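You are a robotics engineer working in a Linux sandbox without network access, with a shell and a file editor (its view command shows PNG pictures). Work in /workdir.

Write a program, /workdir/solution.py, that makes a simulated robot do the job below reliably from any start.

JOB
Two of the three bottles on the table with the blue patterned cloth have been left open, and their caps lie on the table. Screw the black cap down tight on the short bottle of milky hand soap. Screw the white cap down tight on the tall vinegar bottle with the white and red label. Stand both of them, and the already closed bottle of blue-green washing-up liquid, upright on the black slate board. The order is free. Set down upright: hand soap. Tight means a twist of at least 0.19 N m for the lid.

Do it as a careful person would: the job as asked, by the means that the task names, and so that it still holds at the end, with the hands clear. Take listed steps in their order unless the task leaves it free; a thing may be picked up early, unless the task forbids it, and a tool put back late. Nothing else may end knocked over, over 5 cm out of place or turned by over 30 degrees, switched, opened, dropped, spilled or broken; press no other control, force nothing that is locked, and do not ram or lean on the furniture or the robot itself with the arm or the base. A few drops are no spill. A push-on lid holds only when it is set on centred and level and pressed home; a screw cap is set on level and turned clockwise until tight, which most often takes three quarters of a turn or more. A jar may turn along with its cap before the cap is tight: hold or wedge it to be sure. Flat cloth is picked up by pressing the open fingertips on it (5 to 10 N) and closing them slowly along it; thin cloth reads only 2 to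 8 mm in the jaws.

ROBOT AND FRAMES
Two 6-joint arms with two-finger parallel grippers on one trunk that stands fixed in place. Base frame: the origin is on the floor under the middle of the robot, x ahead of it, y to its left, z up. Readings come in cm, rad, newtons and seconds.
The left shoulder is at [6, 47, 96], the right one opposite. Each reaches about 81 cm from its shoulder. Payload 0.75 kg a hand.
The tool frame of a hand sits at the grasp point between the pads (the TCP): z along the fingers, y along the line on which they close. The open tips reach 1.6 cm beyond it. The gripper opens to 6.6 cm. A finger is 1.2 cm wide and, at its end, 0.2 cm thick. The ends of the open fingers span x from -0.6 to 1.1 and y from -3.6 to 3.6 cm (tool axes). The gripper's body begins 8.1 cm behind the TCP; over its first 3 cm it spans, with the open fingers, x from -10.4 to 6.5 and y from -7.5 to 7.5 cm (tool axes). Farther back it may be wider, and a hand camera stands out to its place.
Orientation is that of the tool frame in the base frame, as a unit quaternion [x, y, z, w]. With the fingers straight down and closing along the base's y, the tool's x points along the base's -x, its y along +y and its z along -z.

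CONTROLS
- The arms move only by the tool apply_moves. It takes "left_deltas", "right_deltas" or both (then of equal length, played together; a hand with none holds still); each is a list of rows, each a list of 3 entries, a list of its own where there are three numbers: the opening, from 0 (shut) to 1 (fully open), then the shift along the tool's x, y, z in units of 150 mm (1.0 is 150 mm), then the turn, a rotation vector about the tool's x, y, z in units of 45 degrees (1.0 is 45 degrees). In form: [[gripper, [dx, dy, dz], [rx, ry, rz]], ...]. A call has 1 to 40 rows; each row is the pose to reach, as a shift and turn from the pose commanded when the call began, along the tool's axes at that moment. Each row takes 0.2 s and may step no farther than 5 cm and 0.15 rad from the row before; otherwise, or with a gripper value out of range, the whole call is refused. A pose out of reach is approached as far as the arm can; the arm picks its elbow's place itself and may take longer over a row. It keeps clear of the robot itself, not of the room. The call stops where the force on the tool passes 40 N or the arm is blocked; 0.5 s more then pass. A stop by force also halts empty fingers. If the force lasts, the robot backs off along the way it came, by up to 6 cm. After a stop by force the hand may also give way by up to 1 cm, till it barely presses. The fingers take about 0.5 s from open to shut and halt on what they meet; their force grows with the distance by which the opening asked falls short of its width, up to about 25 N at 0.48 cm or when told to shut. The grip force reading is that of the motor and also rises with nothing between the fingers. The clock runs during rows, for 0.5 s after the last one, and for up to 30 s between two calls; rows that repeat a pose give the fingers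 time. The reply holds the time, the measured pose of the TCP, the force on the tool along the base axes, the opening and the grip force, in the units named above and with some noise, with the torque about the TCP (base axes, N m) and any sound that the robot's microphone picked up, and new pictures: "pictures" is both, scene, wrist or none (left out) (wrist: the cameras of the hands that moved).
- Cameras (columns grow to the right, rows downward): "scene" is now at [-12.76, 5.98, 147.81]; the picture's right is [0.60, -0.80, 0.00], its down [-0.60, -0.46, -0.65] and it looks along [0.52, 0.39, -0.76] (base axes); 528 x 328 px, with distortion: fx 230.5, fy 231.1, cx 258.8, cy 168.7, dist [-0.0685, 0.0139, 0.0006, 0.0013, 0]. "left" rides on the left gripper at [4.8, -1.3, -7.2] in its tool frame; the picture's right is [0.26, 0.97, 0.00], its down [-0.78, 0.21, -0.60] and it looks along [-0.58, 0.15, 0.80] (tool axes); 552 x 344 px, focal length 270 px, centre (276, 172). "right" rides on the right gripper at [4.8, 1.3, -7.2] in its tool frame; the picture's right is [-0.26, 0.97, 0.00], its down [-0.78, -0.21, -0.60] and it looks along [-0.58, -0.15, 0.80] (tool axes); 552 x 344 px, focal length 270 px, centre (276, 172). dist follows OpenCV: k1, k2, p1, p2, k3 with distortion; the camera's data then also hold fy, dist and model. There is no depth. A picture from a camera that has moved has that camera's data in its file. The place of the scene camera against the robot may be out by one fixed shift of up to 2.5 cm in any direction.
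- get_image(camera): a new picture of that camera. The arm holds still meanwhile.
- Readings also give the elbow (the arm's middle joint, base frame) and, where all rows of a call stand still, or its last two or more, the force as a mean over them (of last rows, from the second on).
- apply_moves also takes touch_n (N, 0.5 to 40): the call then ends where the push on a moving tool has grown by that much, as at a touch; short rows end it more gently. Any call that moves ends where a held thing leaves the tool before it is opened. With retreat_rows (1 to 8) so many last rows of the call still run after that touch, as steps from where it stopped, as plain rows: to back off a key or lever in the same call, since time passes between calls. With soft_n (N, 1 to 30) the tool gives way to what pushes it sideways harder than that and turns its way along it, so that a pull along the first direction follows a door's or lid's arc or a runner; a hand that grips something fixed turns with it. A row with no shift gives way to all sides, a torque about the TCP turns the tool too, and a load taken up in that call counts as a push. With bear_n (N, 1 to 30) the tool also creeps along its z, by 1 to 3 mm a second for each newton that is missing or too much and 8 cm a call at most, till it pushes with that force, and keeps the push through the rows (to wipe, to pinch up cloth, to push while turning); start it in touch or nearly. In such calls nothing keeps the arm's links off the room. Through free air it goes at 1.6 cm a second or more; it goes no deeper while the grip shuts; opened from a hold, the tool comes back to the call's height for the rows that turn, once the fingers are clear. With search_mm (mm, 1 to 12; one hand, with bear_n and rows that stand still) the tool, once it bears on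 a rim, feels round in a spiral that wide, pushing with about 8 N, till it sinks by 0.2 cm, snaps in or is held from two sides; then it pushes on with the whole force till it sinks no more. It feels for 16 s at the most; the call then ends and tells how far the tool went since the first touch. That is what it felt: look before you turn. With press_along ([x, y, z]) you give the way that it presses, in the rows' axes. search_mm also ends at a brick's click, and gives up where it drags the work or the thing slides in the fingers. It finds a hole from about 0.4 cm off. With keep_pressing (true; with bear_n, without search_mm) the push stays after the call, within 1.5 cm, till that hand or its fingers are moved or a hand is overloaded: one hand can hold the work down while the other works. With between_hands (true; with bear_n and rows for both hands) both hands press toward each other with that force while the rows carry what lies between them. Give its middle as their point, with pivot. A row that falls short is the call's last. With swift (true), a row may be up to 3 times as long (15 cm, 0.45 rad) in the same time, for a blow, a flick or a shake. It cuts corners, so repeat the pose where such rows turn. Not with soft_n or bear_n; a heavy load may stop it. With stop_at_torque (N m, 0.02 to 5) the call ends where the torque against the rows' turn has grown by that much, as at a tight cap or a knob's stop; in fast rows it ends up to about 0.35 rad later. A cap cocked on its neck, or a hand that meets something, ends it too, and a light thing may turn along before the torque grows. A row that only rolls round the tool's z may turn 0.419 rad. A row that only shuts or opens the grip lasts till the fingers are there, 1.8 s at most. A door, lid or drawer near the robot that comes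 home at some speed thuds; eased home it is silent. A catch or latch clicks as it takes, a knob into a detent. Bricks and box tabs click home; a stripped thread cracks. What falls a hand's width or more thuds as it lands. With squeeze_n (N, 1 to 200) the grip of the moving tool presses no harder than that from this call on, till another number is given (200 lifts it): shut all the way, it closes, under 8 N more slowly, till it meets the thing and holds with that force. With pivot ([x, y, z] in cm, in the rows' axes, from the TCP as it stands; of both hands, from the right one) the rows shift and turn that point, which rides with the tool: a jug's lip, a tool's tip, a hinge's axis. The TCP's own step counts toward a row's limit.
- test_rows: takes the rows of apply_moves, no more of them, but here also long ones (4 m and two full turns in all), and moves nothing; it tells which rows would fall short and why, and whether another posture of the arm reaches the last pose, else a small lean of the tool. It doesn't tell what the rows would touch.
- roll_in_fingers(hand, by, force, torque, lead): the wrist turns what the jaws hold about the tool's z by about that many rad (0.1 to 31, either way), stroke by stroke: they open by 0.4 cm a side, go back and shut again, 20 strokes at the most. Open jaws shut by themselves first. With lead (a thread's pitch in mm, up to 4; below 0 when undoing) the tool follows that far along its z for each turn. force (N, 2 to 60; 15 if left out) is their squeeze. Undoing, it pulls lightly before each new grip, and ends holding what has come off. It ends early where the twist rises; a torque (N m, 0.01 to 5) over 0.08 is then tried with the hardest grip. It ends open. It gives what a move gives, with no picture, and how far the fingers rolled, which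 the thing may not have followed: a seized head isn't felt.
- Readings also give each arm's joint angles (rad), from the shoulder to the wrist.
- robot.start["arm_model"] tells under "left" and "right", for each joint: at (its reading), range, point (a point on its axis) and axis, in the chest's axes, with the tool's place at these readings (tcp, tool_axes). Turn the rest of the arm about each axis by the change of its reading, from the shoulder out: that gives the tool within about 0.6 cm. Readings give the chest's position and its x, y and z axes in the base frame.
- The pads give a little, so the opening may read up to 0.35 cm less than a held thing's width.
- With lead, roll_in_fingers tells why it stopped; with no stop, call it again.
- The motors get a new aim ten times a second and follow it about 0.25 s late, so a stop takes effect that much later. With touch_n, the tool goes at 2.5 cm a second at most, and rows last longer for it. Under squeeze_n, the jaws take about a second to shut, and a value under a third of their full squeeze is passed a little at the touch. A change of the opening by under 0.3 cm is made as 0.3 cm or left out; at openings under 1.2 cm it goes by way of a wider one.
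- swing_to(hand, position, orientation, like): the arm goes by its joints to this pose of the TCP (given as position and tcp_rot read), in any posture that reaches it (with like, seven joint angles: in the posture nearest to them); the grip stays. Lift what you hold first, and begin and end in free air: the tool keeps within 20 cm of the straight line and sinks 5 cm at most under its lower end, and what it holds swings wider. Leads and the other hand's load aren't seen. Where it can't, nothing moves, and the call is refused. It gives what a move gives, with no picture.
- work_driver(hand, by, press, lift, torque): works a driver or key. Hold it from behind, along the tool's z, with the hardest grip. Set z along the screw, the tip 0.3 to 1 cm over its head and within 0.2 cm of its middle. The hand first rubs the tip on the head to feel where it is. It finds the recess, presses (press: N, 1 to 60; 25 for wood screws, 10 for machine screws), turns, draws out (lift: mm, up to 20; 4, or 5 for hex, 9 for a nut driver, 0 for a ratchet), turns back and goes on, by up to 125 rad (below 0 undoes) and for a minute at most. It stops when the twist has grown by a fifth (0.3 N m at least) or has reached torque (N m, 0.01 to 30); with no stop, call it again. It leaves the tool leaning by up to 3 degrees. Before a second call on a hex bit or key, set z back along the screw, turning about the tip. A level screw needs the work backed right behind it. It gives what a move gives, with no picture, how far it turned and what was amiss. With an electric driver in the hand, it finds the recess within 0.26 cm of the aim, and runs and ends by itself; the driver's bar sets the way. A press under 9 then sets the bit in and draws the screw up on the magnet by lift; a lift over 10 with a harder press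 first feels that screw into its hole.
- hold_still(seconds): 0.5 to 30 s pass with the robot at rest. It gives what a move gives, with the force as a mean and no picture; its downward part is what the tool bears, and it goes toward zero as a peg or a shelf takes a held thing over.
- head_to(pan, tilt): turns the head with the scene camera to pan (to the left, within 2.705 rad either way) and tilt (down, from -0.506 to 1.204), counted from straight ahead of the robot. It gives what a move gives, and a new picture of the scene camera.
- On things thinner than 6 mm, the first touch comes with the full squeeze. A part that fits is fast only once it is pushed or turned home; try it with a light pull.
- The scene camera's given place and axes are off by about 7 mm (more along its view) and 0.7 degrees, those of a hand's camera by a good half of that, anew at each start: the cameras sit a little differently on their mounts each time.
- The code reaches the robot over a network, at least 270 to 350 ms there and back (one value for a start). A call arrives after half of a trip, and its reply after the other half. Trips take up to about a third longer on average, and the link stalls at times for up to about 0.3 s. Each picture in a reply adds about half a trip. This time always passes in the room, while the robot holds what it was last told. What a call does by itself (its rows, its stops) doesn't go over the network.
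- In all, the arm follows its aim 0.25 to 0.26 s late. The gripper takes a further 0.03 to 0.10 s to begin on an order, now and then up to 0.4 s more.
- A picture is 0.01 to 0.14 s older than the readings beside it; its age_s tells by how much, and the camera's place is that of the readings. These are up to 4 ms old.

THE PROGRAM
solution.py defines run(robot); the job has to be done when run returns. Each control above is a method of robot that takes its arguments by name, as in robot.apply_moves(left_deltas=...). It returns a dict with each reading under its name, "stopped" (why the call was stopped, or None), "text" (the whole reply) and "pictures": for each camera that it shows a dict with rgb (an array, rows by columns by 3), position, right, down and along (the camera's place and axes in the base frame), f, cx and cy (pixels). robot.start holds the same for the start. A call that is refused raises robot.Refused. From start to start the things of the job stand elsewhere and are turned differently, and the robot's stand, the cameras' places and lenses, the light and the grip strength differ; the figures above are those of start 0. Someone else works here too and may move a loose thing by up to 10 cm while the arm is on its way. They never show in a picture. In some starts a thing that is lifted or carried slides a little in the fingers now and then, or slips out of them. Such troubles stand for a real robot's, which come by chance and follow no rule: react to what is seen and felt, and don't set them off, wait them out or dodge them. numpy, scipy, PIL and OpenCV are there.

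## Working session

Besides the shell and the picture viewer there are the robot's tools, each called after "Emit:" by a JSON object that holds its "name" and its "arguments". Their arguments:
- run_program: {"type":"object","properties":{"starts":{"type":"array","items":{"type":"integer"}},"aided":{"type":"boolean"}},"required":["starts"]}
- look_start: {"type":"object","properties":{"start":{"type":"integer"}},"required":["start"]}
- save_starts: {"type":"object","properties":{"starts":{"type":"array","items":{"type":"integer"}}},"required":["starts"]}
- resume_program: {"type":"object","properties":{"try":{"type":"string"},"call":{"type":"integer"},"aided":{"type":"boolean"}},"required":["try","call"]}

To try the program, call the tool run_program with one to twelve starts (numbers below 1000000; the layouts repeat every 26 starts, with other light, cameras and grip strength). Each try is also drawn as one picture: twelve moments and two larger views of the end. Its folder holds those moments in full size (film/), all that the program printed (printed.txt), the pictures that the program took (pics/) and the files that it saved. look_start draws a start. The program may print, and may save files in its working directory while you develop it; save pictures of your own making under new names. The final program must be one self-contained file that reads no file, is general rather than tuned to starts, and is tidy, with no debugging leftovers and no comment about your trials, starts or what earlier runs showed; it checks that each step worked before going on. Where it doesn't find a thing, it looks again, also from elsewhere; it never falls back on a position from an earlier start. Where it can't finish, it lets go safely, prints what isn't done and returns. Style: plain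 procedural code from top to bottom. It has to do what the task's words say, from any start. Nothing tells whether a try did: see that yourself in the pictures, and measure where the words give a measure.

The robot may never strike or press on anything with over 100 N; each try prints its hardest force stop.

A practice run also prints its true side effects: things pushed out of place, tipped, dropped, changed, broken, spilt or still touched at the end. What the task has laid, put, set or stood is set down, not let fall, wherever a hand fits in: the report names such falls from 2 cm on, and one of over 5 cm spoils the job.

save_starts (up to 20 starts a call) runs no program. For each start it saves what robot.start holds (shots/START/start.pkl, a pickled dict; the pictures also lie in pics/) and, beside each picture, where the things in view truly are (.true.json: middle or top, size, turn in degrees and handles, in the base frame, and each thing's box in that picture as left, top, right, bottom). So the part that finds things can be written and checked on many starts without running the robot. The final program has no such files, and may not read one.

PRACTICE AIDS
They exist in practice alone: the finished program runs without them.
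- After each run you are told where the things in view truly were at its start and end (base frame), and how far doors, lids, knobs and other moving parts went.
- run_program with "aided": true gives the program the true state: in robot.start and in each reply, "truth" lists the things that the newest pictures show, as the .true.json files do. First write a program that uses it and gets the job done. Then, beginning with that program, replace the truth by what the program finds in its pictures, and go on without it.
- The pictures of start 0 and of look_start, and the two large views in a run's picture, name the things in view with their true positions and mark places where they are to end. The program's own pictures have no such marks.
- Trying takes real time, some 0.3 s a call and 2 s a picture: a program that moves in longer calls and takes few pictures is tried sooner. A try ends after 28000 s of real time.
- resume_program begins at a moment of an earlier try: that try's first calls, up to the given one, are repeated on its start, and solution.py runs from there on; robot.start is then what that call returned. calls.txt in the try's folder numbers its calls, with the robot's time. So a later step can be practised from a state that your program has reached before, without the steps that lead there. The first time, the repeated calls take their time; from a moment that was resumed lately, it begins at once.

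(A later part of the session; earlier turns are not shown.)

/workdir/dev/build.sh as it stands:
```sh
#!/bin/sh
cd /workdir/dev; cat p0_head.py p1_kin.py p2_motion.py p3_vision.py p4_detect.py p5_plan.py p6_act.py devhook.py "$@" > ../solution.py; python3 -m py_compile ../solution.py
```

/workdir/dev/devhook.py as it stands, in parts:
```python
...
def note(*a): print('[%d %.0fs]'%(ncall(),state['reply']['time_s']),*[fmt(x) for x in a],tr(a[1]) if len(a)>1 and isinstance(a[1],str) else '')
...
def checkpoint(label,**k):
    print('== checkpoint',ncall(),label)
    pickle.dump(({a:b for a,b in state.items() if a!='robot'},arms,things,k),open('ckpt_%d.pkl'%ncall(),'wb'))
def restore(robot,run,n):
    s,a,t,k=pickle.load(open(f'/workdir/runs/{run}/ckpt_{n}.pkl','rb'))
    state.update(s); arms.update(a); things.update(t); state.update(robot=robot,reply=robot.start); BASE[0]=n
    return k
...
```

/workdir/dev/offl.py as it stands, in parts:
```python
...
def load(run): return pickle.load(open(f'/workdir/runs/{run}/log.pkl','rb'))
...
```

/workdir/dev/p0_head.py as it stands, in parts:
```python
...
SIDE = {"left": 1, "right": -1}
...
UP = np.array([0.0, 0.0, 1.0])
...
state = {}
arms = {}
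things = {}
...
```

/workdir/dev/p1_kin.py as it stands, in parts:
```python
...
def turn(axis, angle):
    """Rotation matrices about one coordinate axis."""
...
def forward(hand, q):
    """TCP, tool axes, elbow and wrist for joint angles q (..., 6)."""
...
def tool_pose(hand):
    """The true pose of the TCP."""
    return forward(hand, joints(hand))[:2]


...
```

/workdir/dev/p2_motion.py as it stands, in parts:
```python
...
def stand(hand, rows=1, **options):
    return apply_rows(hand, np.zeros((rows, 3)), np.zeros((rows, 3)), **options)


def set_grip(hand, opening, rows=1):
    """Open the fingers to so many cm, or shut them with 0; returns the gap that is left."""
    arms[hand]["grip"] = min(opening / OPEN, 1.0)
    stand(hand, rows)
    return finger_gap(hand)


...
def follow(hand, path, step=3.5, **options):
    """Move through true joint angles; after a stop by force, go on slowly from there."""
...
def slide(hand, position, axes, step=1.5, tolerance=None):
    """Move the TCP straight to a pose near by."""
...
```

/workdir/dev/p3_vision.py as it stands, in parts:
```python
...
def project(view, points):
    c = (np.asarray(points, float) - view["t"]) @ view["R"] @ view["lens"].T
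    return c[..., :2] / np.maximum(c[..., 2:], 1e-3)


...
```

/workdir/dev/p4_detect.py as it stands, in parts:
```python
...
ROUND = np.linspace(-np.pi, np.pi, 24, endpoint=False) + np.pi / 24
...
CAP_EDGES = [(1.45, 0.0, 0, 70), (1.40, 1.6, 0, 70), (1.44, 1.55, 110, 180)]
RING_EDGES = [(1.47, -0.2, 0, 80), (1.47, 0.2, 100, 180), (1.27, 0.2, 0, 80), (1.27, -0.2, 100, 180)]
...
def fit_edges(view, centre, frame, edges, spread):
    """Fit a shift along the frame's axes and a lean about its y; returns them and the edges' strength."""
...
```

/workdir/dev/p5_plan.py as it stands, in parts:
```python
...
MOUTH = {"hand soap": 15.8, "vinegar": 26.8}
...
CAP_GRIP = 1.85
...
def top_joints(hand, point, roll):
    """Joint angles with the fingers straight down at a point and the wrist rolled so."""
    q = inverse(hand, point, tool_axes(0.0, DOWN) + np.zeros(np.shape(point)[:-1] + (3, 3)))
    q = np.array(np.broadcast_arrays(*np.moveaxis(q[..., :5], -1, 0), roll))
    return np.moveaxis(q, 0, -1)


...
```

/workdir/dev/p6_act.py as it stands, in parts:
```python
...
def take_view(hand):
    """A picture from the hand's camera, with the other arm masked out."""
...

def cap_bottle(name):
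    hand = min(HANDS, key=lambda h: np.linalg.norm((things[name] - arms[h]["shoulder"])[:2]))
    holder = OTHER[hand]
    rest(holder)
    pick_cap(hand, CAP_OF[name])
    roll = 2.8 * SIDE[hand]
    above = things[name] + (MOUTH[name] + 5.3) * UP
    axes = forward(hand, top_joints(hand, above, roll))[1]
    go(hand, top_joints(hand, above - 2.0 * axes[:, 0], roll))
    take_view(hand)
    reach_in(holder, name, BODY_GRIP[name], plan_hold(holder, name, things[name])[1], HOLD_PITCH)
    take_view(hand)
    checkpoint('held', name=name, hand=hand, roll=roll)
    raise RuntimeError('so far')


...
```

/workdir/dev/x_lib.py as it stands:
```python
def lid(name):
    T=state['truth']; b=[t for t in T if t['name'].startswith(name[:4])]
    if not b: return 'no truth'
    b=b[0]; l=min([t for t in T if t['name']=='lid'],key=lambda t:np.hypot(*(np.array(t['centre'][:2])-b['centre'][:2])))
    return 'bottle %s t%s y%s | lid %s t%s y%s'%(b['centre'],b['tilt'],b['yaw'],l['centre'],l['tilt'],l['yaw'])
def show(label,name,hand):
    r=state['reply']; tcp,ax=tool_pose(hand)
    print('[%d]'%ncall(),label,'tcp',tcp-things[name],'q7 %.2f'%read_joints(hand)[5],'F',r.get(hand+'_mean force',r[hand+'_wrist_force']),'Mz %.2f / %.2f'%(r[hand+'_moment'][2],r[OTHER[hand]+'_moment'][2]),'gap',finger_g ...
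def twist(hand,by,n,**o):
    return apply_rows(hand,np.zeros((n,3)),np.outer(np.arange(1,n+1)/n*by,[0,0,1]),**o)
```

View /workdir/pics/t.png

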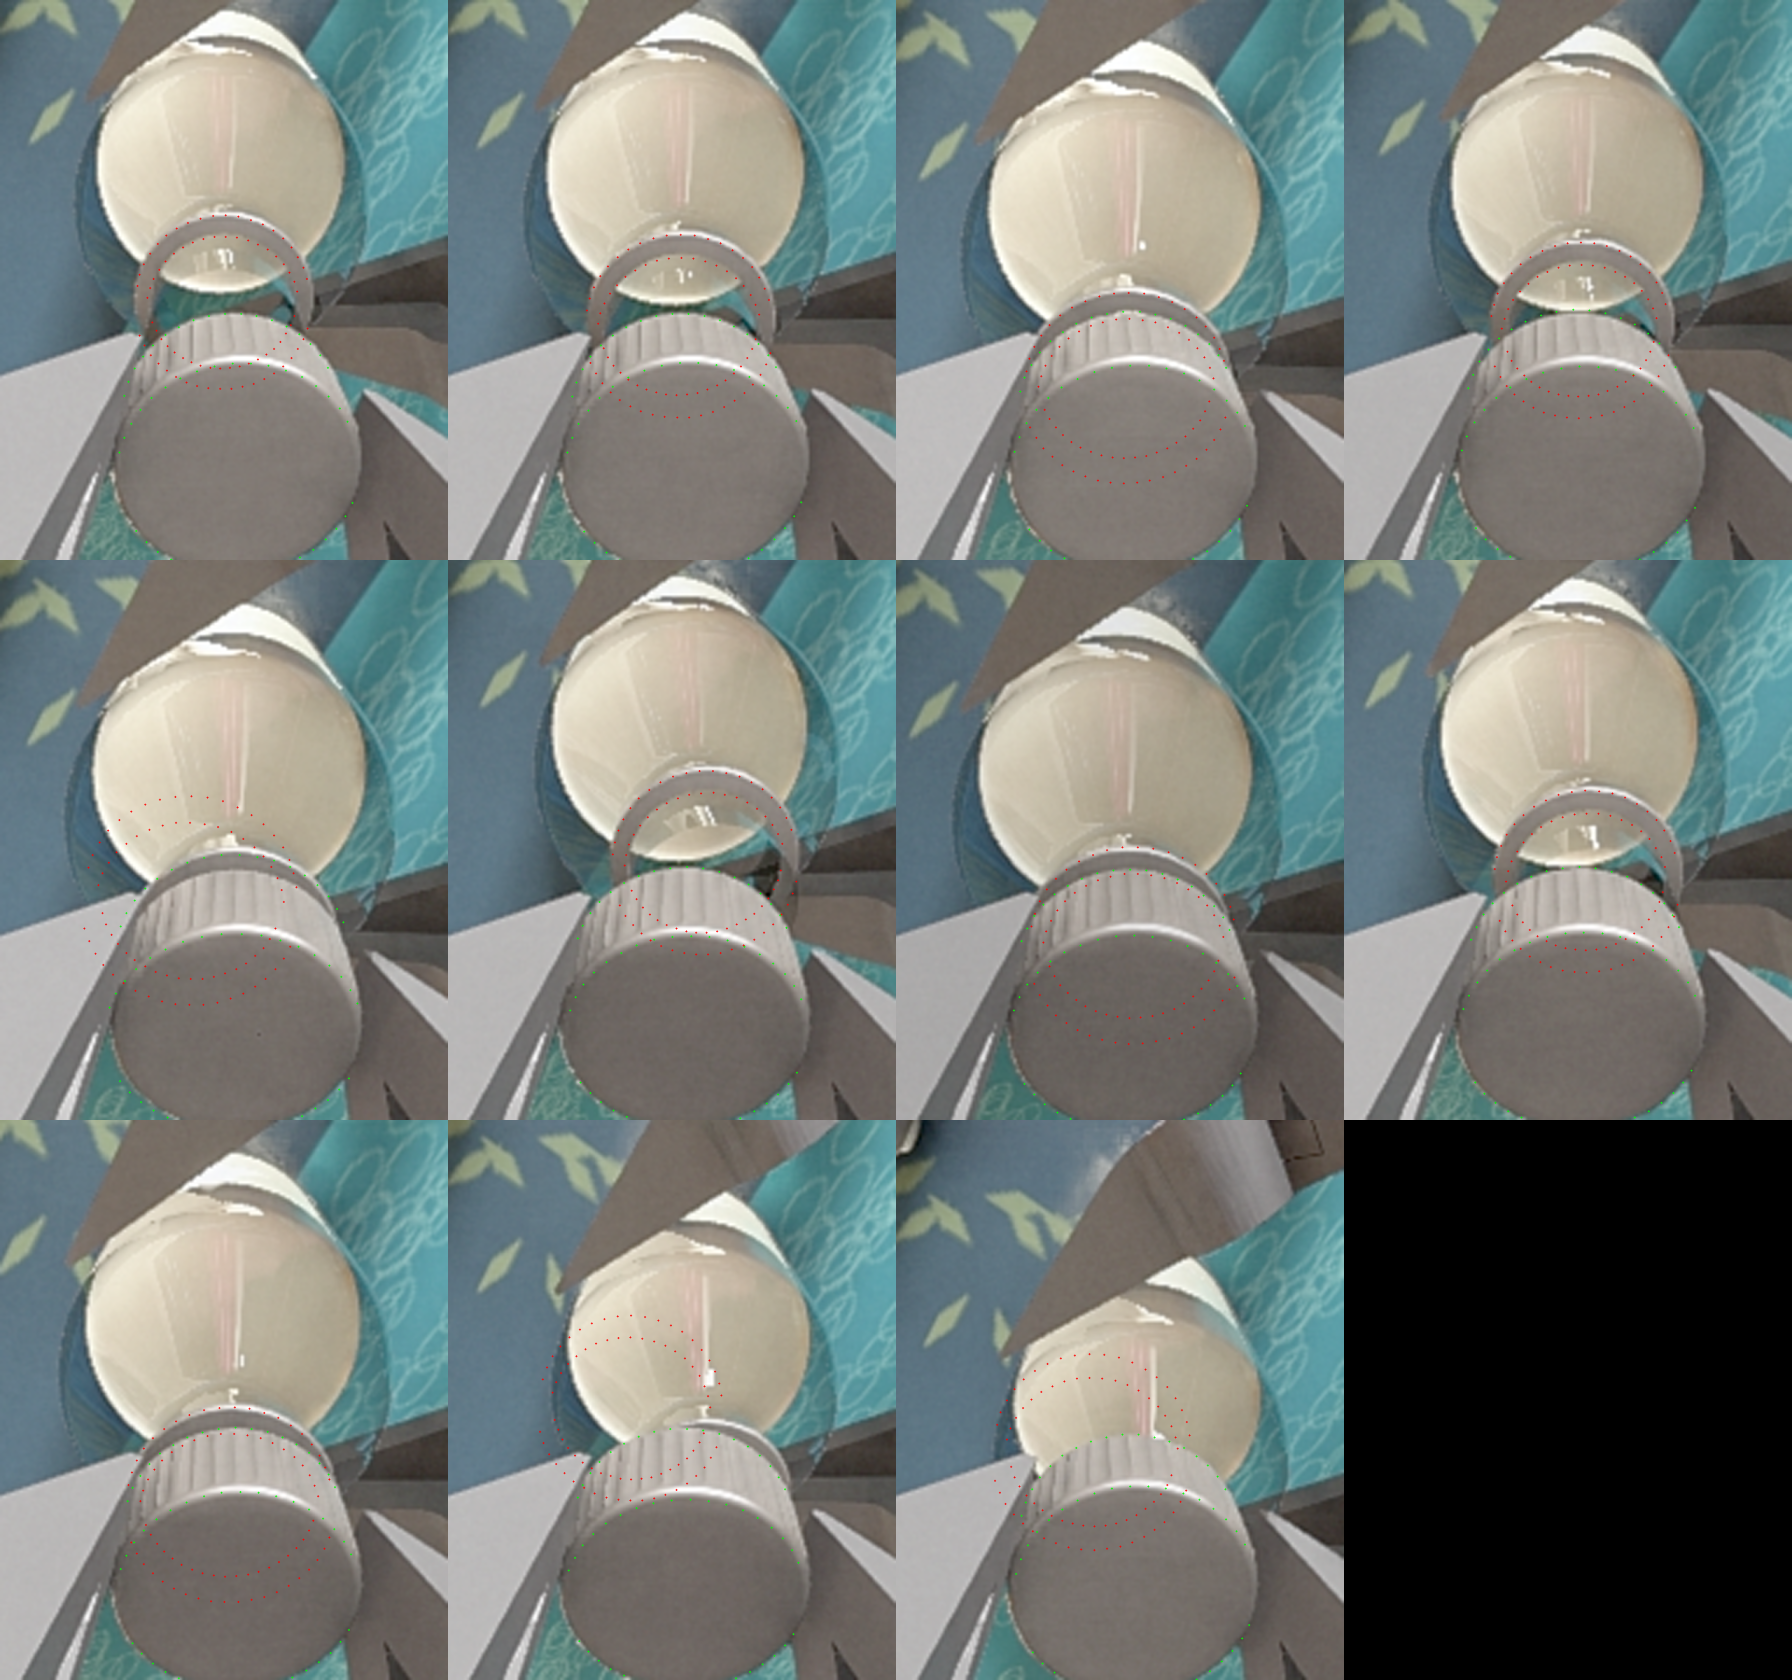

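```bash
cd /workdir/dev; python3 - <<'E'
s=open('p4_detect.py').read()
s+='''

def find_held_cap(view, hand):
    """The middle of the held cap's lower rim in the tool's axes; the cap is then masked out."""
    tcp, axes = tool_pose(hand)
    frame = axes @ turn(0, np.pi)
    fit, strength = fit_edges(view, tcp + CAP_GRIP * axes[:, 2], frame, CAP_EDGES, [0.6, 0.3, 0.5, 0.25])
    note('held cap', fit, strength)
    rim = tcp + CAP_GRIP * axes[:, 2] + frame @ fit[:3]
    corners = [[1.6 * np.cos(a), 1.6 * np.sin(a), z] for a in ROUND for z in (0, 1.6)]
    pixels = project(view, rim + corners @ (frame @ turn(1, fit[3])).T)
    cv2.fillConvexPoly(view["mask"], cv2.convexHull(pixels.astype(np.int32)), 0)
    del view["log"]
    return (rim - tcp) @ axes


def find_neck(view, name):
    """Where the bottle's foot is by the ring on its neck, or None."""
    ring = things[name] + (MOUTH[name] - 1.75) * UP
    fit, strength = fit_edges(view, ring, np.eye(3), RING_EDGES, [1.0, 1.0, 0.4, 0.001])
    note('ring', name, fit, strength)
    return things[name] + fit[:3] * [1, 1, 0] if strength > 0.3 else None
'''
open('p4_detect.py','w').write(s)
s=open('p6_act.py').read()
s=s.replace("def cap_bottle(name):",'''def above_neck(hand, name):
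    """Joint angles from which the hand's camera sees the neck past the held cap."""
    point, roll = things[name] + (MOUTH[name] + CAP_GRIP + 3.2) * UP, 2.8 * SIDE[hand]
    return top_joints(hand, point - 1.5 * forward(hand, top_joints(hand, point, roll))[1][:, 0], roll)


def set_cap_on(hand, name):
    """Line the cap up with the neck by sight and feel it down over the rim. True if it sank."""
    follow(hand, above_neck(hand, name), 1.5)
    view = take_view(hand)
    rim = find_held_cap(view, hand)
    foot = find_neck(view, name)
    if foot is None:
        return False
    things[name] = foot
    axes = forward(hand, above_neck(hand, name))[1]
    inward = (arms[hand]["shoulder"] - foot) * [1, 1, 0]
    aim = foot + (MOUTH[name] + 0.9) * UP - axes @ rim + 0.1 * inward / np.linalg.norm(inward)
    slide(hand, aim, axes, 0.8, (0.1, 0.3))
    note('over', name, tool_pose(hand)[0] - aim)
    stand(hand, 6, bear_n=5, search_mm=4)
    depth = foot[2] + MOUTH[name] - (tool_pose(hand)[0] + axes @ rim)[2]
    note('set', name, tool_pose(hand)[0] - aim, depth, state['reply']['text'].split('first touch')[-1][:30])
    return depth > 0.5


def cap_bottle(name):''')
open('p6_act.py','w').write(s)
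E
cat > x_screw.py <<'E'
def main(robot):
    restore(robot,'016_start4',120)
    name='hand soap'; hand='left'; holder='right'
    for k in range(3):
        if set_cap_on(hand,name): break
    else: return
    take_view(hand); show('set',name,hand)
    checkpoint('set on')
    for k in range(8):
        twist(hand,0.7,4,bear_n=4,stop_at_torque=0.3); show('turn',name,hand)
    take_view(hand); show('end1',name,hand)
    checkpoint('stroke 1')
    set_grip(hand,4.2,2); twist(hand,-4.0,10); take_view(hand); show('back',name,hand); set_grip(hand,0,3); show('regrip',name,hand)
    n=0
    for k in range(12):
        ok=twist(hand,0.3,3,bear_n=3,stop_at_torque=0.3); show('turn',name,hand)
        n+=abs(state['reply'][hand+'_moment'][2])>0.3
        if n>3: break
    take_view(hand); show('end2',name,hand)
    set_grip(hand,5,2); take_view(hand); show('open',name,hand)
E
./build.sh x_lib.py x_screw.py
```

```text
(no output)
```

Emit:
{"name": "resume_program", "arguments": {"try": "016_start4", "call": 120, "aided": true}}

```text
start 4: the program ran to its end; ended at 358 s after 26 calls; force stops 0; side effects: hand soap is still touched; picture: runs/019_start4/film.png
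truly, at the start (base frame, cm): washing-up liquid bottle middle [27.8, -3.7, 84.8], turned -110.0 degrees; slate board middle [58.5, 4.8, 75.8], turned -178.0 degrees; hand soap bottle middle [37.0, 19.0, 82.8], turned 0.0 degrees; vinegar cleaner bottle middle [37.0, -9.0, 88.3], turned 0.0 degrees; lid middle [27.8, -3.7, 94.2], turned -110.0 degrees; lid middle [27.0, -12.0, 75.7], turned 0.0 degrees; lid middle [27.0, 22.0, 75.7], turned 0.0 degrees
truly, at the end (base frame, cm): washing-up liquid bottle middle [65.0, 4.7, 86.6], turned -70.0 degrees; slate board middle [58.5, 4.8, 75.8], turned -178.0 degrees; hand soap bottle middle [34.3, 10.8, 82.9], turned -8.0 degrees; vinegar cleaner bottle middle [37.0, -9.0, 88.3], turned 0.0 degrees; lid middle [34.1, 10.6, 90.3], turned -163.0 degrees; lid middle [27.0, -12.0, 75.7], turned 0.0 degrees; lid middle [65.0, 4.7, 96.0], turned -70.0 degrees
the commanded pose is now the measured one
[133] turn tcp [-0.57 -0.52 16.47] q7 -1.99 F [0.0, 0.5, 0.6] Mz -0.21 / 0.09 gap 2.84 bottle [34.2, 11.0, 82.9] t3 y-5.0 | lid [33.9, 10.8, 90.3] t3 y-161.0
   [134] stopped: stopped in row 3 (left hand): the torque grew by the amount asked; the commanded pose is now the measured one
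[134] turn tcp [-0.42 -0.49 16.49] q7 -2.08 F [-1.2, 5.3, -3.3] Mz -0.34 / 0.29 gap 2.8 bottle [34.1, 10.9, 82.9] t2 y-7.0 | lid [33.8, 10.8, 90.3] t2 y-158.0
[135] end1 tcp [-0.43 -0.48 16.5 ] q7 -2.07 F [-1.88, 3.97, -3.67] Mz -0.44 / 0.24 gap 2.78 bottle [34.1, 10.9, 82.9] t3 y-7.0 | lid [33.7, 10.8, 90.3] t3 y-157.0
== checkpoint 135 stroke 1
[138] back tcp [-0.5  -0.58 16.5 ] q7 1.95 F [-1.12, 1.49, -0.54] Mz -0.05 / 0.08 gap 4.18 bottle [34.1, 10.9, 82.9] t2 y-7.0 | lid [33.8, 10.8, 90.3] t2 y-158.0
[139] regrip tcp [-0.54 -0.57 16.5 ] q7 1.95 F [-1.4, 2.24, 0.16] Mz -0.05 / 0.00 gap 2.84 bottle [34.2, 10.9, 82.9] t2 y-7.0 | lid [34.0, 10.7, 90.3] t2 y-158.0
   [140] stopped: stopped in row 3 (left hand): the torque grew by the amount asked; the commanded pose is now the measured one
[140] turn tcp [-0.51 -0.64 16.48] q7 1.82 F [4.0, -1.5, 2.3] Mz -0.33 / 0.23 gap 2.84 bottle [34.2, 10.8, 82.9] t2 y-7.0 | lid [34.0, 10.6, 90.3] t2 y-162.0
   [141] stopped: stopped in row 3 (left hand): the torque grew by the amount asked; the commanded pose is now the measured one
[141] turn tcp [-0.5  -0.62 16.48] q7 1.73 F [-2.1, 4.4, -0.2] Mz -0.37 / 0.29 gap 2.84 bottle [34.2, 10.8, 82.9] t2 y-7.0 | lid [34.0, 10.6, 90.3] t2 y-160.0
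   [142] stopped: stopped in row 3 (left hand): the torque grew by the amount asked; the commanded pose is now the measured one
[142] turn tcp [-0.39 -0.64 16.47] q7 1.64 F [1.4, -0.7, 0.2] Mz -0.39 / 0.22 gap 2.84 bottle [34.2, 10.8, 82.9] t2 y-8.0 | lid [34.1, 10.6, 90.3] t2 y-163.0
   [143] stopped: stopped in row 3 (left hand): the torque grew by the amount asked; the commanded pose is now the measured one
[143] turn tcp [-0.31 -0.66 16.49] q7 1.59 F [1.8, -0.8, 0.6] Mz -0.40 / 0.22 gap 2.84 bottle [34.3, 10.8, 82.9] t2 y-8.0 | lid [34.1, 10.6, 90.3] t2 y-163.0
[144] end2 tcp [-0.32 -0.66 16.49] q7 1.59 F [1.76, -0.56, 0.3] Mz -0.39 / 0.19 gap 2.84 bottle [34.3, 10.8, 82.9] t2 y-8.0 | lid [34.1, 10.6, 90.3] t2 y-163.0
[146] open tcp [-0.34 -0.66 16.5 ] q7 1.61 F [-2.33, 2.77, -1.69] Mz -0.07 / -0.08 gap 5.04 bottle [34.3, 10.8, 82.9] t2 y-8.0 | lid [34.1, 10.6, 90.3] t2 y-163.0
real 138 [(20, 122), (6, 16)]
```

```bash
cd /workdir/dev; head -c 5000 ../runs/019_start4/printed.txt | cut -c1-230
```

```text
[122 302s] held cap [-0.16  0.06 -0.    0.11] 0.63 
[122 302s] ring hand soap [0.09 0.11 0.08 0.  ] 0.44  true [34.5, 11.4, 82.8] tilt 1 yaw 0.0
[124 306s] over hand soap [-0.05  0.02 -0.17]  true [34.5, 11.4, 82.8] tilt 1 yaw 0.0
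[125 325s] set hand soap [ 0.1  -0.36 -1.78] 0.88 : [-0.05, -0.1, -0.13]
chest p  true [34.5, 11.2, 82.8] tilt 1 yaw 0.0
[126] set tcp [ 0.01 -0.44 16.76] q7 2.86 F [13.85, -8.99, 10.73] Mz 0.00 / -0.11 gap 2.84 bottle [34.5, 11.2, 82.8] t1 y0.0 | lid [34.5, 11.1, 90.6] t1 y115.0
== checkpoint 126 set on
[127] turn tcp [-0.12 -0.47 16.71] q7 2.17 F [8.7, -2.9, 9.8] Mz 0.05 / -0.18 gap 2.84 bottle [34.4, 11.2, 82.8] t1 y0.0 | lid [34.5, 11.0, 90.5] t2 y76.0
[128] turn tcp [-0.29 -0.41 16.66] q7 1.47 F [4.6, 1.8, 5.4] Mz 0.04 / -0.17 gap 2.84 bottle [34.4, 11.2, 82.8] t1 y0.0 | lid [34.4, 11.0, 90.5] t1 y35.0
[129] turn tcp [-0.28 -0.37 16.62] q7 0.77 F [9.4, -5.6, 12.9] Mz 0.10 / -0.10 gap 2.84 bottle [34.4, 11.2, 82.9] t2 y0.0 | lid [34.4, 11.0, 90.5] t2 y-5.0
[130] turn tcp [-0.26 -0.31 16.58] q7 0.07 F [9.6, -3.4, 11.5] Mz -0.02 / -0.15 gap 2.84 bottle [34.4, 11.2, 82.9] t2 y0.0 | lid [34.4, 10.9, 90.4] t2 y-45.0
[131] turn tcp [-0.28 -0.3  16.54] q7 -0.62 F [11.3, -6.9, 14.6] Mz 0.08 / -0.06 gap 2.84 bottle [34.4, 11.2, 82.9] t2 y-1.0 | lid [34.3, 10.9, 90.4] t3 y-85.0
[132] turn tcp [-0.37 -0.32 16.52] q7 -1.32 F [6.0, 0.5, 11.1] Mz 0.10 / -0.18 gap 2.84 bottle [34.3, 11.2, 82.9] t2 y0.0 | lid [34.1, 11.0, 90.4] t3 y-125.0
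   [133] stopped: stopped in row 4 (left hand): the torque grew by the amount asked; the commanded pose is now the measured one
[133] turn tcp [-0.57 -0.52 16.47] q7 -1.99 F [0.0, 0.5, 0.6] Mz -0.21 / 0.09 gap 2.84 bottle [34.2, 11.0, 82.9] t3 y-5.0 | lid [33.9, 10.8, 90.3] t3 y-161.0
   [134] stopped: stopped in row 3 (left hand): the torque grew by the amount asked; the commanded pose is now the measured one
[134] turn tcp [-0.42 -0.49 16.49] q7 -2.08 F [-1.2, 5.3, -3.3] Mz -0.34 / 0.29 gap 2.8 bottle [34.1, 10.9, 82.9] t2 y-7.0 | lid [33.8, 10.8, 90.3] t2 y-158.0
[135] end1 tcp [-0.43 -0.48 16.5 ] q7 -2.07 F [-1.88, 3.97, -3.67] Mz -0.44 / 0.24 gap 2.78 bottle [34.1, 10.9, 82.9] t3 y-7.0 | lid [33.7, 10.8, 90.3] t3 y-157.0
== checkpoint 135 stroke 1
[138] back tcp [-0.5  -0.58 16.5 ] q7 1.95 F [-1.12, 1.49, -0.54] Mz -0.05 / 0.08 gap 4.18 bottle [34.1, 10.9, 82.9] t2 y-7.0 | lid [33.8, 10.8, 90.3] t2 y-158.0
[139] regrip tcp [-0.54 -0.57 16.5 ] q7 1.95 F [-1.4, 2.24, 0.16] Mz -0.05 / 0.00 gap 2.84 bottle [34.2, 10.9, 82.9] t2 y-7.0 | lid [34.0, 10.7, 90.3] t2 y-158.0
   [140] stopped: stopped in row 3 (left hand): the torque grew by the amount asked; the commanded pose is now the measured one
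[140] turn tcp [-0.51 -0.64 16.48] q7 1.82 F [4.0, -1.5, 2.3] Mz -0.33 / 0.23 gap 2.84 bottle [34.2, 10.8, 82.9] t2 y-7.0 | lid [34.0, 10.6, 90.3] t2 y-162.0
   [141] stopped: stopped in row 3 (left hand): the torque grew by the amount asked; the commanded pose is now the measured one
[141] turn tcp [-0.5  -0.62 16.48] q7 1.73 F [-2.1, 4.4, -0.2] Mz -0.37 / 0.29 gap 2.84 bottle [34.2, 10.8, 82.9] t2 y-7.0 | lid [34.0, 10.6, 90.3] t2 y-160.0
   [142] stopped: stopped in row 3 (left hand): the torque grew by the amount asked; the commanded pose is now the measured one
[142] turn tcp [-0.39 -0.64 16.47] q7 1.64 F [1.4, -0.7, 0.2] Mz -0.39 / 0.22 gap 2.84 bottle [34.2, 10.8, 82.9] t2 y-8.0 | lid [34.1, 10.6, 90.3] t2 y-163.0
   [143] stopped: stopped in row 3 (left hand): the torque grew by the amount asked; the commanded pose is now the measured one
[143] turn tcp [-0.31 -0.66 16.49] q7 1.59 F [1.8, -0.8, 0.6] Mz -0.40 / 0.22 gap 2.84 bottle [34.3, 10.8, 82.9] t2 y-8.0 | lid [34.1, 10.6, 90.3] t2 y-163.0
[144] end2 tcp [-0.32 -0.66 16.49] q7 1.59 F [1.76, -0.56, 0.3] Mz -0.39 / 0.19 gap 2.84 bottle [34.3, 10.8, 82.9] t2 y-8.0 | lid [34.1, 10.6, 90.3] t2 y-163.0
[146] open tcp [-0.34 -0.66 16.5 ] q7 1.61 F [-2.33, 2.77, -1.69] Mz -0.07 / -0.08 gap 5.04 bottle [34.3, 10.8, 82.9] t2 y-8.0 | lid [34.1, 10.6, 90.3] t2 y-163.0
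real 138 [(20, 122), (6, 16)]
```

```bash
cd /workdir/dev; python3 - <<'E'
s=open('p6_act.py').read()
a=s.index("    stand(hand, 6, bear_n=5, search_mm=4)"); b=s.index("def cap_bottle")
s=s[:a]+'''    for feel in ({}, {"search_mm": 4}):
        stand(hand, 6, bear_n=4, **feel)
        depth = foot[2] + MOUTH[name] - (tool_pose(hand)[0] + axes @ rim)[2]
        note('set', name, tool_pose(hand)[0] - aim, depth, feel)
        if depth > 0.65:
            return True
    return False


'''+s[b:]
open('p6_act.py','w').write(s)
E
cat > x_screw.py <<'E'
def main(robot):
    restore(robot,'016_start4',120)
    name='hand soap'; hand='left'; holder='right'
    for k in range(3):
        if set_cap_on(hand,name): break
    else: return
    show('set',name,hand)
    twist(hand,4.2,20,bear_n=3,stop_at_torque=0.25); show('turn',name,hand)
    for k in range(12):
        twist(hand,0.1,2); show('step',name,hand)
    set_grip(hand,4.2,2); show('open',name,hand); set_grip(hand,0,3); show('regrip',name,hand)
    for k in range(9):
        twist(hand,-0.07,2); show('undo',name,hand)
E
./build.sh x_lib.py x_screw.py
```

```text
(no output)
```

Emit:
{"name": "resume_program", "arguments": {"try": "016_start4", "call": 120, "aided": true}}

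```text
start 4: the program ran to its end; ended at 409 s after 44 calls; force stops 0; side effects: hand soap is still touched; hand soap/cap is still touched; picture: runs/020_start4/film.png
truly, at the start (base frame, cm): washing-up liquid bottle middle [27.8, -3.7, 84.8], turned -110.0 degrees; slate board middle [58.5, 4.8, 75.8], turned -178.0 degrees; hand soap bottle middle [37.0, 19.0, 82.8], turned 0.0 degrees; vinegar cleaner bottle middle [37.0, -9.0, 88.3], turned 0.0 degrees; lid middle [27.8, -3.7, 94.2], turned -110.0 degrees; lid middle [27.0, -12.0, 75.7], turned 0.0 degrees; lid middle [27.0, 22.0, 75.7], turned 0.0 degrees
truly, at the end (base frame, cm): washing-up liquid bottle middle [65.0, 4.7, 86.6], turned -70.0 degrees; slate board middle [58.5, 4.8, 75.8], turned -178.0 degrees; hand soap bottle middle [34.4, 11.0, 82.9], turned 5.0 degrees; vinegar cleaner bottle middle [37.0, -9.0, 88.3], turned 0.0 degrees; lid middle [34.4, 10.8, 90.6], turned 173.0 degrees; lid middle [27.0, -12.0, 75.7], turned 0.0 degrees; lid middle [65.0, 4.7, 96.0], turned -70.0 degrees
] Mz -0.01 / -0.15 gap 2.84 bottle [34.9, 11.0, 82.8] t1 y0.0 | lid [35.1, 10.9, 90.7] t13 y-170.0
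[150] step tcp [ 1.05 -0.72 16.78] q7 -2.27 F [-4.4, 4.8, 8.7] Mz -0.01 / -0.16 gap 2.84 bottle [34.9, 11.0, 82.8] t1 y0.0 | lid [35.1, 10.9, 90.7] t13 y-176.0
[151] step tcp [ 1.02 -0.69 16.78] q7 -2.37 F [-3.2, 5.1, 8.8] Mz 0.00 / -0.12 gap 2.84 bottle [34.9, 11.0, 82.8] t1 y0.0 | lid [35.0, 10.9, 90.7] t12 y178.0
[152] step tcp [ 0.99 -0.72 16.77] q7 -2.47 F [-4.4, 5.2, 9.1] Mz 0.04 / -0.08 gap 2.84 bottle [34.9, 11.0, 82.8] t1 y0.0 | lid [35.0, 10.9, 90.7] t12 y172.0
[153] step tcp [ 0.97 -0.74 16.77] q7 -2.57 F [-3.9, 4.1, 9.0] Mz 0.00 / -0.05 gap 2.84 bottle [34.9, 11.1, 82.8] t1 y0.0 | lid [35.0, 10.9, 90.7] t12 y166.0
[154] open tcp [ 0.98 -0.72 16.79] q7 -2.57 F [3.59, -3.83, 1.87] Mz 0.02 / -0.07 gap 4.24 bottle [34.6, 11.2, 82.8] t1 y0.0 | lid [34.6, 11.1, 90.6] t1 y166.0
[155] regrip tcp [ 0.95 -0.73 16.78] q7 -2.57 F [-1.86, 2.34, 0.36] Mz -0.04 / -0.07 gap 2.7 bottle [34.5, 11.2, 82.8] t1 y0.0 | lid [34.5, 11.1, 90.6] t1 y166.0
[156] undo tcp [ 1.   -0.72 16.76] q7 -2.52 F [-0.2, 1.3, 13.9] Mz -0.15 / 0.10 gap 2.7 bottle [34.6, 11.2, 82.8] t1 y0.0 | lid [34.6, 11.1, 90.6] t1 y169.0
[157] undo tcp [ 1.07 -0.71 16.76] q7 -2.48 F [-2.2, 4.7, 9.3] Mz -0.58 / 0.29 gap 2.66 bottle [34.6, 11.2, 82.8] t1 y0.0 | lid [34.5, 11.1, 90.6] t1 y169.0
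[158] undo tcp [ 1.14 -0.7  16.77] q7 -2.41 F [1.8, 2.0, 12.3] Mz -0.62 / 0.40 gap 2.6 bottle [34.5, 11.2, 82.8] t1 y0.0 | lid [34.5, 11.1, 90.6] t1 y169.0
[159] undo tcp [ 1.17 -0.67 16.78] q7 -2.33 F [5.2, -2.8, 14.1] Mz -0.40 / 0.35 gap 2.52 bottle [34.5, 11.2, 82.8] t1 y1.0 | lid [34.5, 11.0, 90.6] t1 y170.0
[160] undo tcp [ 1.28 -0.58 16.77] q7 -2.26 F [1.2, 2.9, 10.9] Mz -0.35 / 0.32 gap 2.44 bottle [34.5, 11.2, 82.8] t1 y1.0 | lid [34.5, 11.0, 90.6] t1 y170.0
[161] undo tcp [ 1.25 -0.61 16.78] q7 -2.20 F [4.8, -0.9, 14.0] Mz -0.61 / 0.37 gap 2.42 bottle [34.4, 11.1, 82.8] t1 y2.0 | lid [34.4, 11.0, 90.6] t1 y171.0
[162] undo tcp [ 1.16 -0.68 16.78] q7 -2.14 F [3.8, -2.3, 13.8] Mz -0.78 / 0.47 gap 2.4 bottle [34.3, 11.0, 82.8] t1 y5.0 | lid [34.3, 10.9, 90.6] t1 y174.0
[163] undo tcp [ 1.34 -0.55 16.8 ] q7 -2.04 F [4.3, -1.1, 14.0] Mz -0.30 / 0.20 gap 2.24 bottle [34.3, 11.0, 82.8] t1 y5.0 | lid [34.3, 10.8, 90.6] t1 y174.0
[164] undo tcp [ 1.41 -0.47 16.8 ] q7 -1.96 F [-0.1, 6.1, 11.2] Mz -0.13 / 0.13 gap 2.12 bottle [34.4, 11.0, 82.9] t2 y5.0 | lid [34.4, 10.8, 90.6] t2 y173.0
real 219 [(41, 211), (3, 7)]
```

```bash
cd /workdir/dev; head -12 ../runs/020_start4/printed.txt | cut -c1-230
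```

```text
[122 302s] held cap [-0.16  0.06 -0.    0.11] 0.63 
[122 302s] ring hand soap [0.09 0.1  0.09 0.  ] 0.44  true [34.5, 11.4, 82.8] tilt 1 yaw 0.0
[125 307s] over hand soap [ 0.02 -0.04  0.01]  true [34.5, 11.4, 82.8] tilt 1 yaw 0.0
[126 309s] set hand soap [ 0.33 -0.48 -0.97] 0.07 {}  true [34.5, 11.4, 82.8] tilt 1 yaw 0.0
   [127] stopped: stopped in row 6 (left hand): it sank and bears again, or is held from two sides; the commanded pose is now the measured one
[127 317s] set hand soap [ 0.26 -0.6  -1.51] 0.61 {'search_mm': 4}  true [34.5, 11.4, 82.8] tilt 0 yaw 1.0
[129 320s] held cap [-0.04  0.19  0.43  0.27] 0.51 
[129 320s] ring hand soap [-0.38  0.79 -0.16 -0.  ] 0.53  true [34.1, 11.7, 82.9] tilt 4 yaw 1.0
[132 325s] over hand soap [0.06 0.05 0.06]  true [34.1, 11.6, 82.9] tilt 3 yaw 1.0
[133 327s] set hand soap [0.02 0.07 0.02] -0.92 {}  true [34.1, 11.6, 82.9] tilt 3 yaw 1.0
[134 344s] set hand soap [ 0.53  0.05 -0.12] -0.78 {'search_mm': 4}  true [34.3, 11.4, 82.9] tilt 2 yaw 0.0
[136 347s] held cap [-0.31 -0.03 -0.03 -0.15] 0.45 
```

```bash
cd /workdir/dev; sed -n 12,30p ../runs/020_start4/printed.txt | cut -c1-230; python3 t_ring.py 020_start4 0:3 'hand soap'; python3 - <<'E'
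from offl import *
L=load('020_start4')
for n in range(4,23):
    r=L[n][1]
    print(120+n,r['left_position'],np.delete(r['left_joint angles'],2),r['left_wrist_force'],[(t['centre'],t['tilt']) for t in r['truth'] if abs(t['centre'][0]-34)<2 and abs(t['centre'][1]-11)<3],L[n][2])
E
```

```text
[136 347s] held cap [-0.31 -0.03 -0.03 -0.15] 0.45 
[136 347s] ring hand soap [ 0.06 -0.54  0.06  0.  ] 0.44  true [34.2, 11.5, 82.8] tilt 1 yaw 1.0
[138 350s] over hand soap [ 0.03 -0.03 -0.03]  true [34.2, 11.4, 82.8] tilt 1 yaw 1.0
[139 352s] set hand soap [ 0.28 -0.48 -1.07] 0.17 {}  true [34.2, 11.4, 82.8] tilt 1 yaw 1.0
[140 370s] set hand soap [ 0.58 -0.62 -1.74] 0.84 {'search_mm': 4}  true [34.5, 11.3, 82.9] tilt 1 yaw 0.0
[140] set tcp [ 0.65 -0.82 16.84] q7 2.82 F [-0.72, -0.57, 10.01] Mz 0.07 / 0.05 gap 2.84 bottle [34.5, 11.3, 82.9] t1 y0.0 | lid [34.8, 11.0, 90.7] t22 y114.0
[141] turn tcp [ 1.05 -0.48 16.83] q7 -1.37 F [-9.1, 14.4, 7.7] Mz 0.01 / -0.20 gap 2.84 bottle [35.0, 11.0, 82.9] t2 y-1.0 | lid [35.1, 10.9, 90.7] t13 y-125.0
[142] step tcp [ 1.05 -0.49 16.82] q7 -1.47 F [-3.5, 5.8, 11.0] Mz -0.01 / -0.23 gap 2.84 bottle [35.0, 11.0, 82.9] t2 y-1.0 | lid [35.1, 10.9, 90.7] t13 y-131.0
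[143] step tcp [ 1.04 -0.5  16.81] q7 -1.58 F [-6.2, 9.1, 9.3] Mz 0.02 / -0.22 gap 2.84 bottle [34.9, 11.0, 82.9] t2 y-1.0 | lid [35.1, 10.9, 90.7] t13 y-136.0
[144] step tcp [ 1.03 -0.52 16.81] q7 -1.68 F [-3.7, 5.5, 11.0] Mz 0.01 / -0.17 gap 2.84 bottle [34.9, 11.0, 82.8] t1 y-1.0 | lid [35.1, 10.9, 90.7] t13 y-142.0
[145] step tcp [ 1.06 -0.59 16.8 ] q7 -1.77 F [-0.4, 3.4, 14.6] Mz -0.01 / -0.09 gap 2.84 bottle [34.9, 11.0, 82.8] t1 y-1.0 | lid [35.1, 10.9, 90.7] t13 y-148.0
[146] step tcp [ 1.08 -0.6  16.79] q7 -1.87 F [-9.4, 14.2, 7.0] Mz 0.06 / -0.17 gap 2.84 bottle [34.9, 11.0, 82.8] t1 y-1.0 | lid [35.1, 10.9, 90.7] t13 y-153.0
[147] step tcp [ 1.08 -0.63 16.78] q7 -1.97 F [-9.1, 14.6, 7.1] Mz 0.04 / -0.12 gap 2.84 bottle [34.9, 11.0, 82.8] t1 y0.0 | lid [35.1, 10.9, 90.7] t13 y-159.0
[148] step tcp [ 1.08 -0.67 16.78] q7 -2.07 F [-2.1, 5.9, 11.0] Mz 0.06 / -0.12 gap 2.84 bottle [34.9, 11.0, 82.8] t1 y-1.0 | lid [35.1, 10.9, 90.7] t13 y-165.0
[149] step tcp [ 1.06 -0.7  16.78] q7 -2.17 F [-7.0, 10.2, 6.6] Mz -0.01 / -0.15 gap 2.84 bottle [34.9, 11.0, 82.8] t1 y0.0 | lid [35.1, 10.9, 90.7] t13 y-170.0
[150] step tcp [ 1.05 -0.72 16.78] q7 -2.27 F [-4.4, 4.8, 8.7] Mz -0.01 / -0.16 gap 2.84 bottle [34.9, 11.0, 82.8] t1 y0.0 | lid [35.1, 10.9, 90.7] t13 y-176.0
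[151] step tcp [ 1.02 -0.69 16.78] q7 -2.37 F [-3.2, 5.1, 8.8] Mz 0.00 / -0.12 gap 2.84 bottle [34.9, 11.0, 82.8] t1 y0.0 | lid [35.0, 10.9, 90.7] t12 y178.0
[152] step tcp [ 0.99 -0.72 16.77] q7 -2.47 F [-4.4, 5.2, 9.1] Mz 0.04 / -0.08 gap 2.84 bottle [34.9, 11.0, 82.8] t1 y0.0 | lid [35.0, 10.9, 90.7] t12 y172.0
[153] step tcp [ 0.97 -0.74 16.77] q7 -2.57 F [-3.9, 4.1, 9.0] Mz 0.00 / -0.05 gap 2.84 bottle [34.9, 11.1, 82.8] t1 y0.0 | lid [35.0, 10.9, 90.7] t12 y166.0
0 122 cap [ 0.74  0.29 -0.51  0.33] 0.37 ring [0.09 0.12 0.06] 0.44 cap-ring [0.07 0.43 4.26] tool [-0.36 -0.22 -4.26] 0.44s
1 129 cap [ 0.24  0.13 -0.34  0.25] 0.29 ring [-0.36  0.78 -0.1 ] 0.50 cap-ring [-0.09  0.52  4.12] tool [-0.55 -0.07 -4.11] 0.41s
2 136 cap [ 0.45  0.06  0.07 -0.09] 0.29 ring [ 0.05 -0.53 -0.04] 0.47 cap-ring [-0.22  1.23  3.83] tool [-1.29 -0.17 -3.81] 0.39s
124 [34.17, 10.93, 93.77] [0.9  0.37 1.47 0.02 1.28 2.83] [-11.6, 14.9, -4.3] [([34.5, 11.4, 82.8], 1), ([34.3, 11.5, 92.4], 8)] {}
125 [34.29, 10.83, 93.8] [0.9  0.37 1.47 0.02 1.27 2.83] [-8.4, 11.2, -0.8] [([34.5, 11.4, 82.8], 1), ([34.4, 11.4, 92.4], 8)] {}
126 [34.61, 10.4, 92.83] [0.9  0.39 1.48 0.02 1.23 2.83] [4.9, -6.9, 11.5] [([34.5, 11.4, 82.8], 1), ([34.8, 11.0, 91.4], 9)] {'bear_n': 4}
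127 [34.54, 10.28, 92.31] [0.9  0.37 1.52 0.02 1.16 2.84] [2.8, -3.4, 3.1] [([34.5, 11.4, 82.8], 0), ([34.6, 10.9, 90.9], 27)] {'bear_n': 4, 'search_mm': 4}
128 [33.68, 12.43, 95.47] [0.89 0.31 1.51 0.02 1.31 2.82] [-1.5, -0.2, -9.9] [([34.1, 11.7, 82.9], 4), ([33.7, 13.2, 94.2], 31)] {}
129 [33.69, 12.44, 95.54] [0.89 0.31 1.51 0.02 1.31 2.82] [-0.4, -0.4, -8.1] [([34.1, 11.7, 82.9], 4), ([33.7, 13.2, 94.2], 31)] {'pictures': 'wrist'}
130 [34.01, 11.58, 94.02] [0.9  0.34 1.51 0.01 1.25 2.83] [3.1, -1.6, 5.6] [([34.1, 11.7, 82.9], 4), ([34.1, 12.3, 92.7], 30)] {}
131 [33.8, 11.64, 93.48] [0.9  0.34 1.53 0.01 1.24 2.84] [5.5, -6.3, 11.8] [([34.1, 11.6, 82.9], 3), ([33.9, 12.4, 92.2], 30)] {}
132 [33.79, 11.78, 93.41] [0.9  0.34 1.53 0.01 1.24 2.84] [3.7, -2.4, 6.9] [([34.1, 11.6, 82.9], 3), ([33.9, 12.5, 92.1], 30)] {}
133 [33.75, 11.8, 93.37] [0.9  0.34 1.53 0.01 1.24 2.84] [3.3, -2.3, 9.9] [([34.1, 11.6, 82.9], 3), ([33.8, 12.5, 92.1], 30)] {'bear_n': 4}
134 [34.26, 11.78, 93.23] [0.89 0.35 1.52 0.01 1.24 2.81] [-11.6, 15.3, 10.4] [([34.3, 11.4, 82.9], 2), ([34.3, 12.5, 91.9], 26)] {'bear_n': 4, 'search_mm': 4}
135 [33.61, 12.81, 94.89] [0.89 0.31 1.53 0.02 1.29 2.82] [10.5, -13.4, -1.8] [([34.2, 11.5, 82.8], 1), ([33.7, 13.5, 93.6], 27)] {}
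136 [33.59, 12.83, 94.9] [0.89 0.31 1.53 0.02 1.29 2.82] [9.1, -12.0, -2.5] [([34.2, 11.5, 82.8], 1), ([33.7, 13.5, 93.6], 27)] {'pictures': 'wrist'}
137 [33.98, 11.37, 94.04] [0.9  0.35 1.5  0.01 1.27 2.84] [-10.5, 15.0, -2.4] [([34.2, 11.5, 82.8], 1), ([34.1, 12.1, 92.7], 26)] {}
138 [34.11, 10.98, 93.79] [0.9  0.36 1.48 0.01 1.27 2.84] [-10.0, 15.0, -2.6] [([34.2, 11.4, 82.8], 1), ([34.2, 11.7, 92.5], 26)] {}
139 [34.37, 10.53, 92.75] [0.9  0.38 1.49 0.02 1.23 2.84] [3.7, -3.6, 6.2] [([34.2, 11.4, 82.8], 1), ([34.5, 11.2, 91.4], 25)] {'bear_n': 4}
140 [34.68, 10.4, 92.09] [0.9  0.4  1.49 0.02 1.21 2.82] [-13.2, 16.0, 6.6] [([34.5, 11.3, 82.9], 1), ([34.8, 11.0, 90.7], 22)] {'bear_n': 4, 'search_mm': 4}
141 [35.08, 10.74, 92.07] [ 0.89  0.4   1.49  0.01  1.21 -1.37] [-9.1, 14.4, 7.7] [([35.0, 11.0, 82.9], 2), ([35.1, 10.9, 90.7], 13)] {'bear_n': 3, 'stop_at_torque': 0.25}
142 [35.08, 10.73, 92.06] [ 0.89  0.4   1.49  0.01  1.21 -1.47] [-3.5, 5.8, 11.0] [([35.0, 11.0, 82.9], 2), ([35.1, 10.9, 90.7], 13)] {}
```

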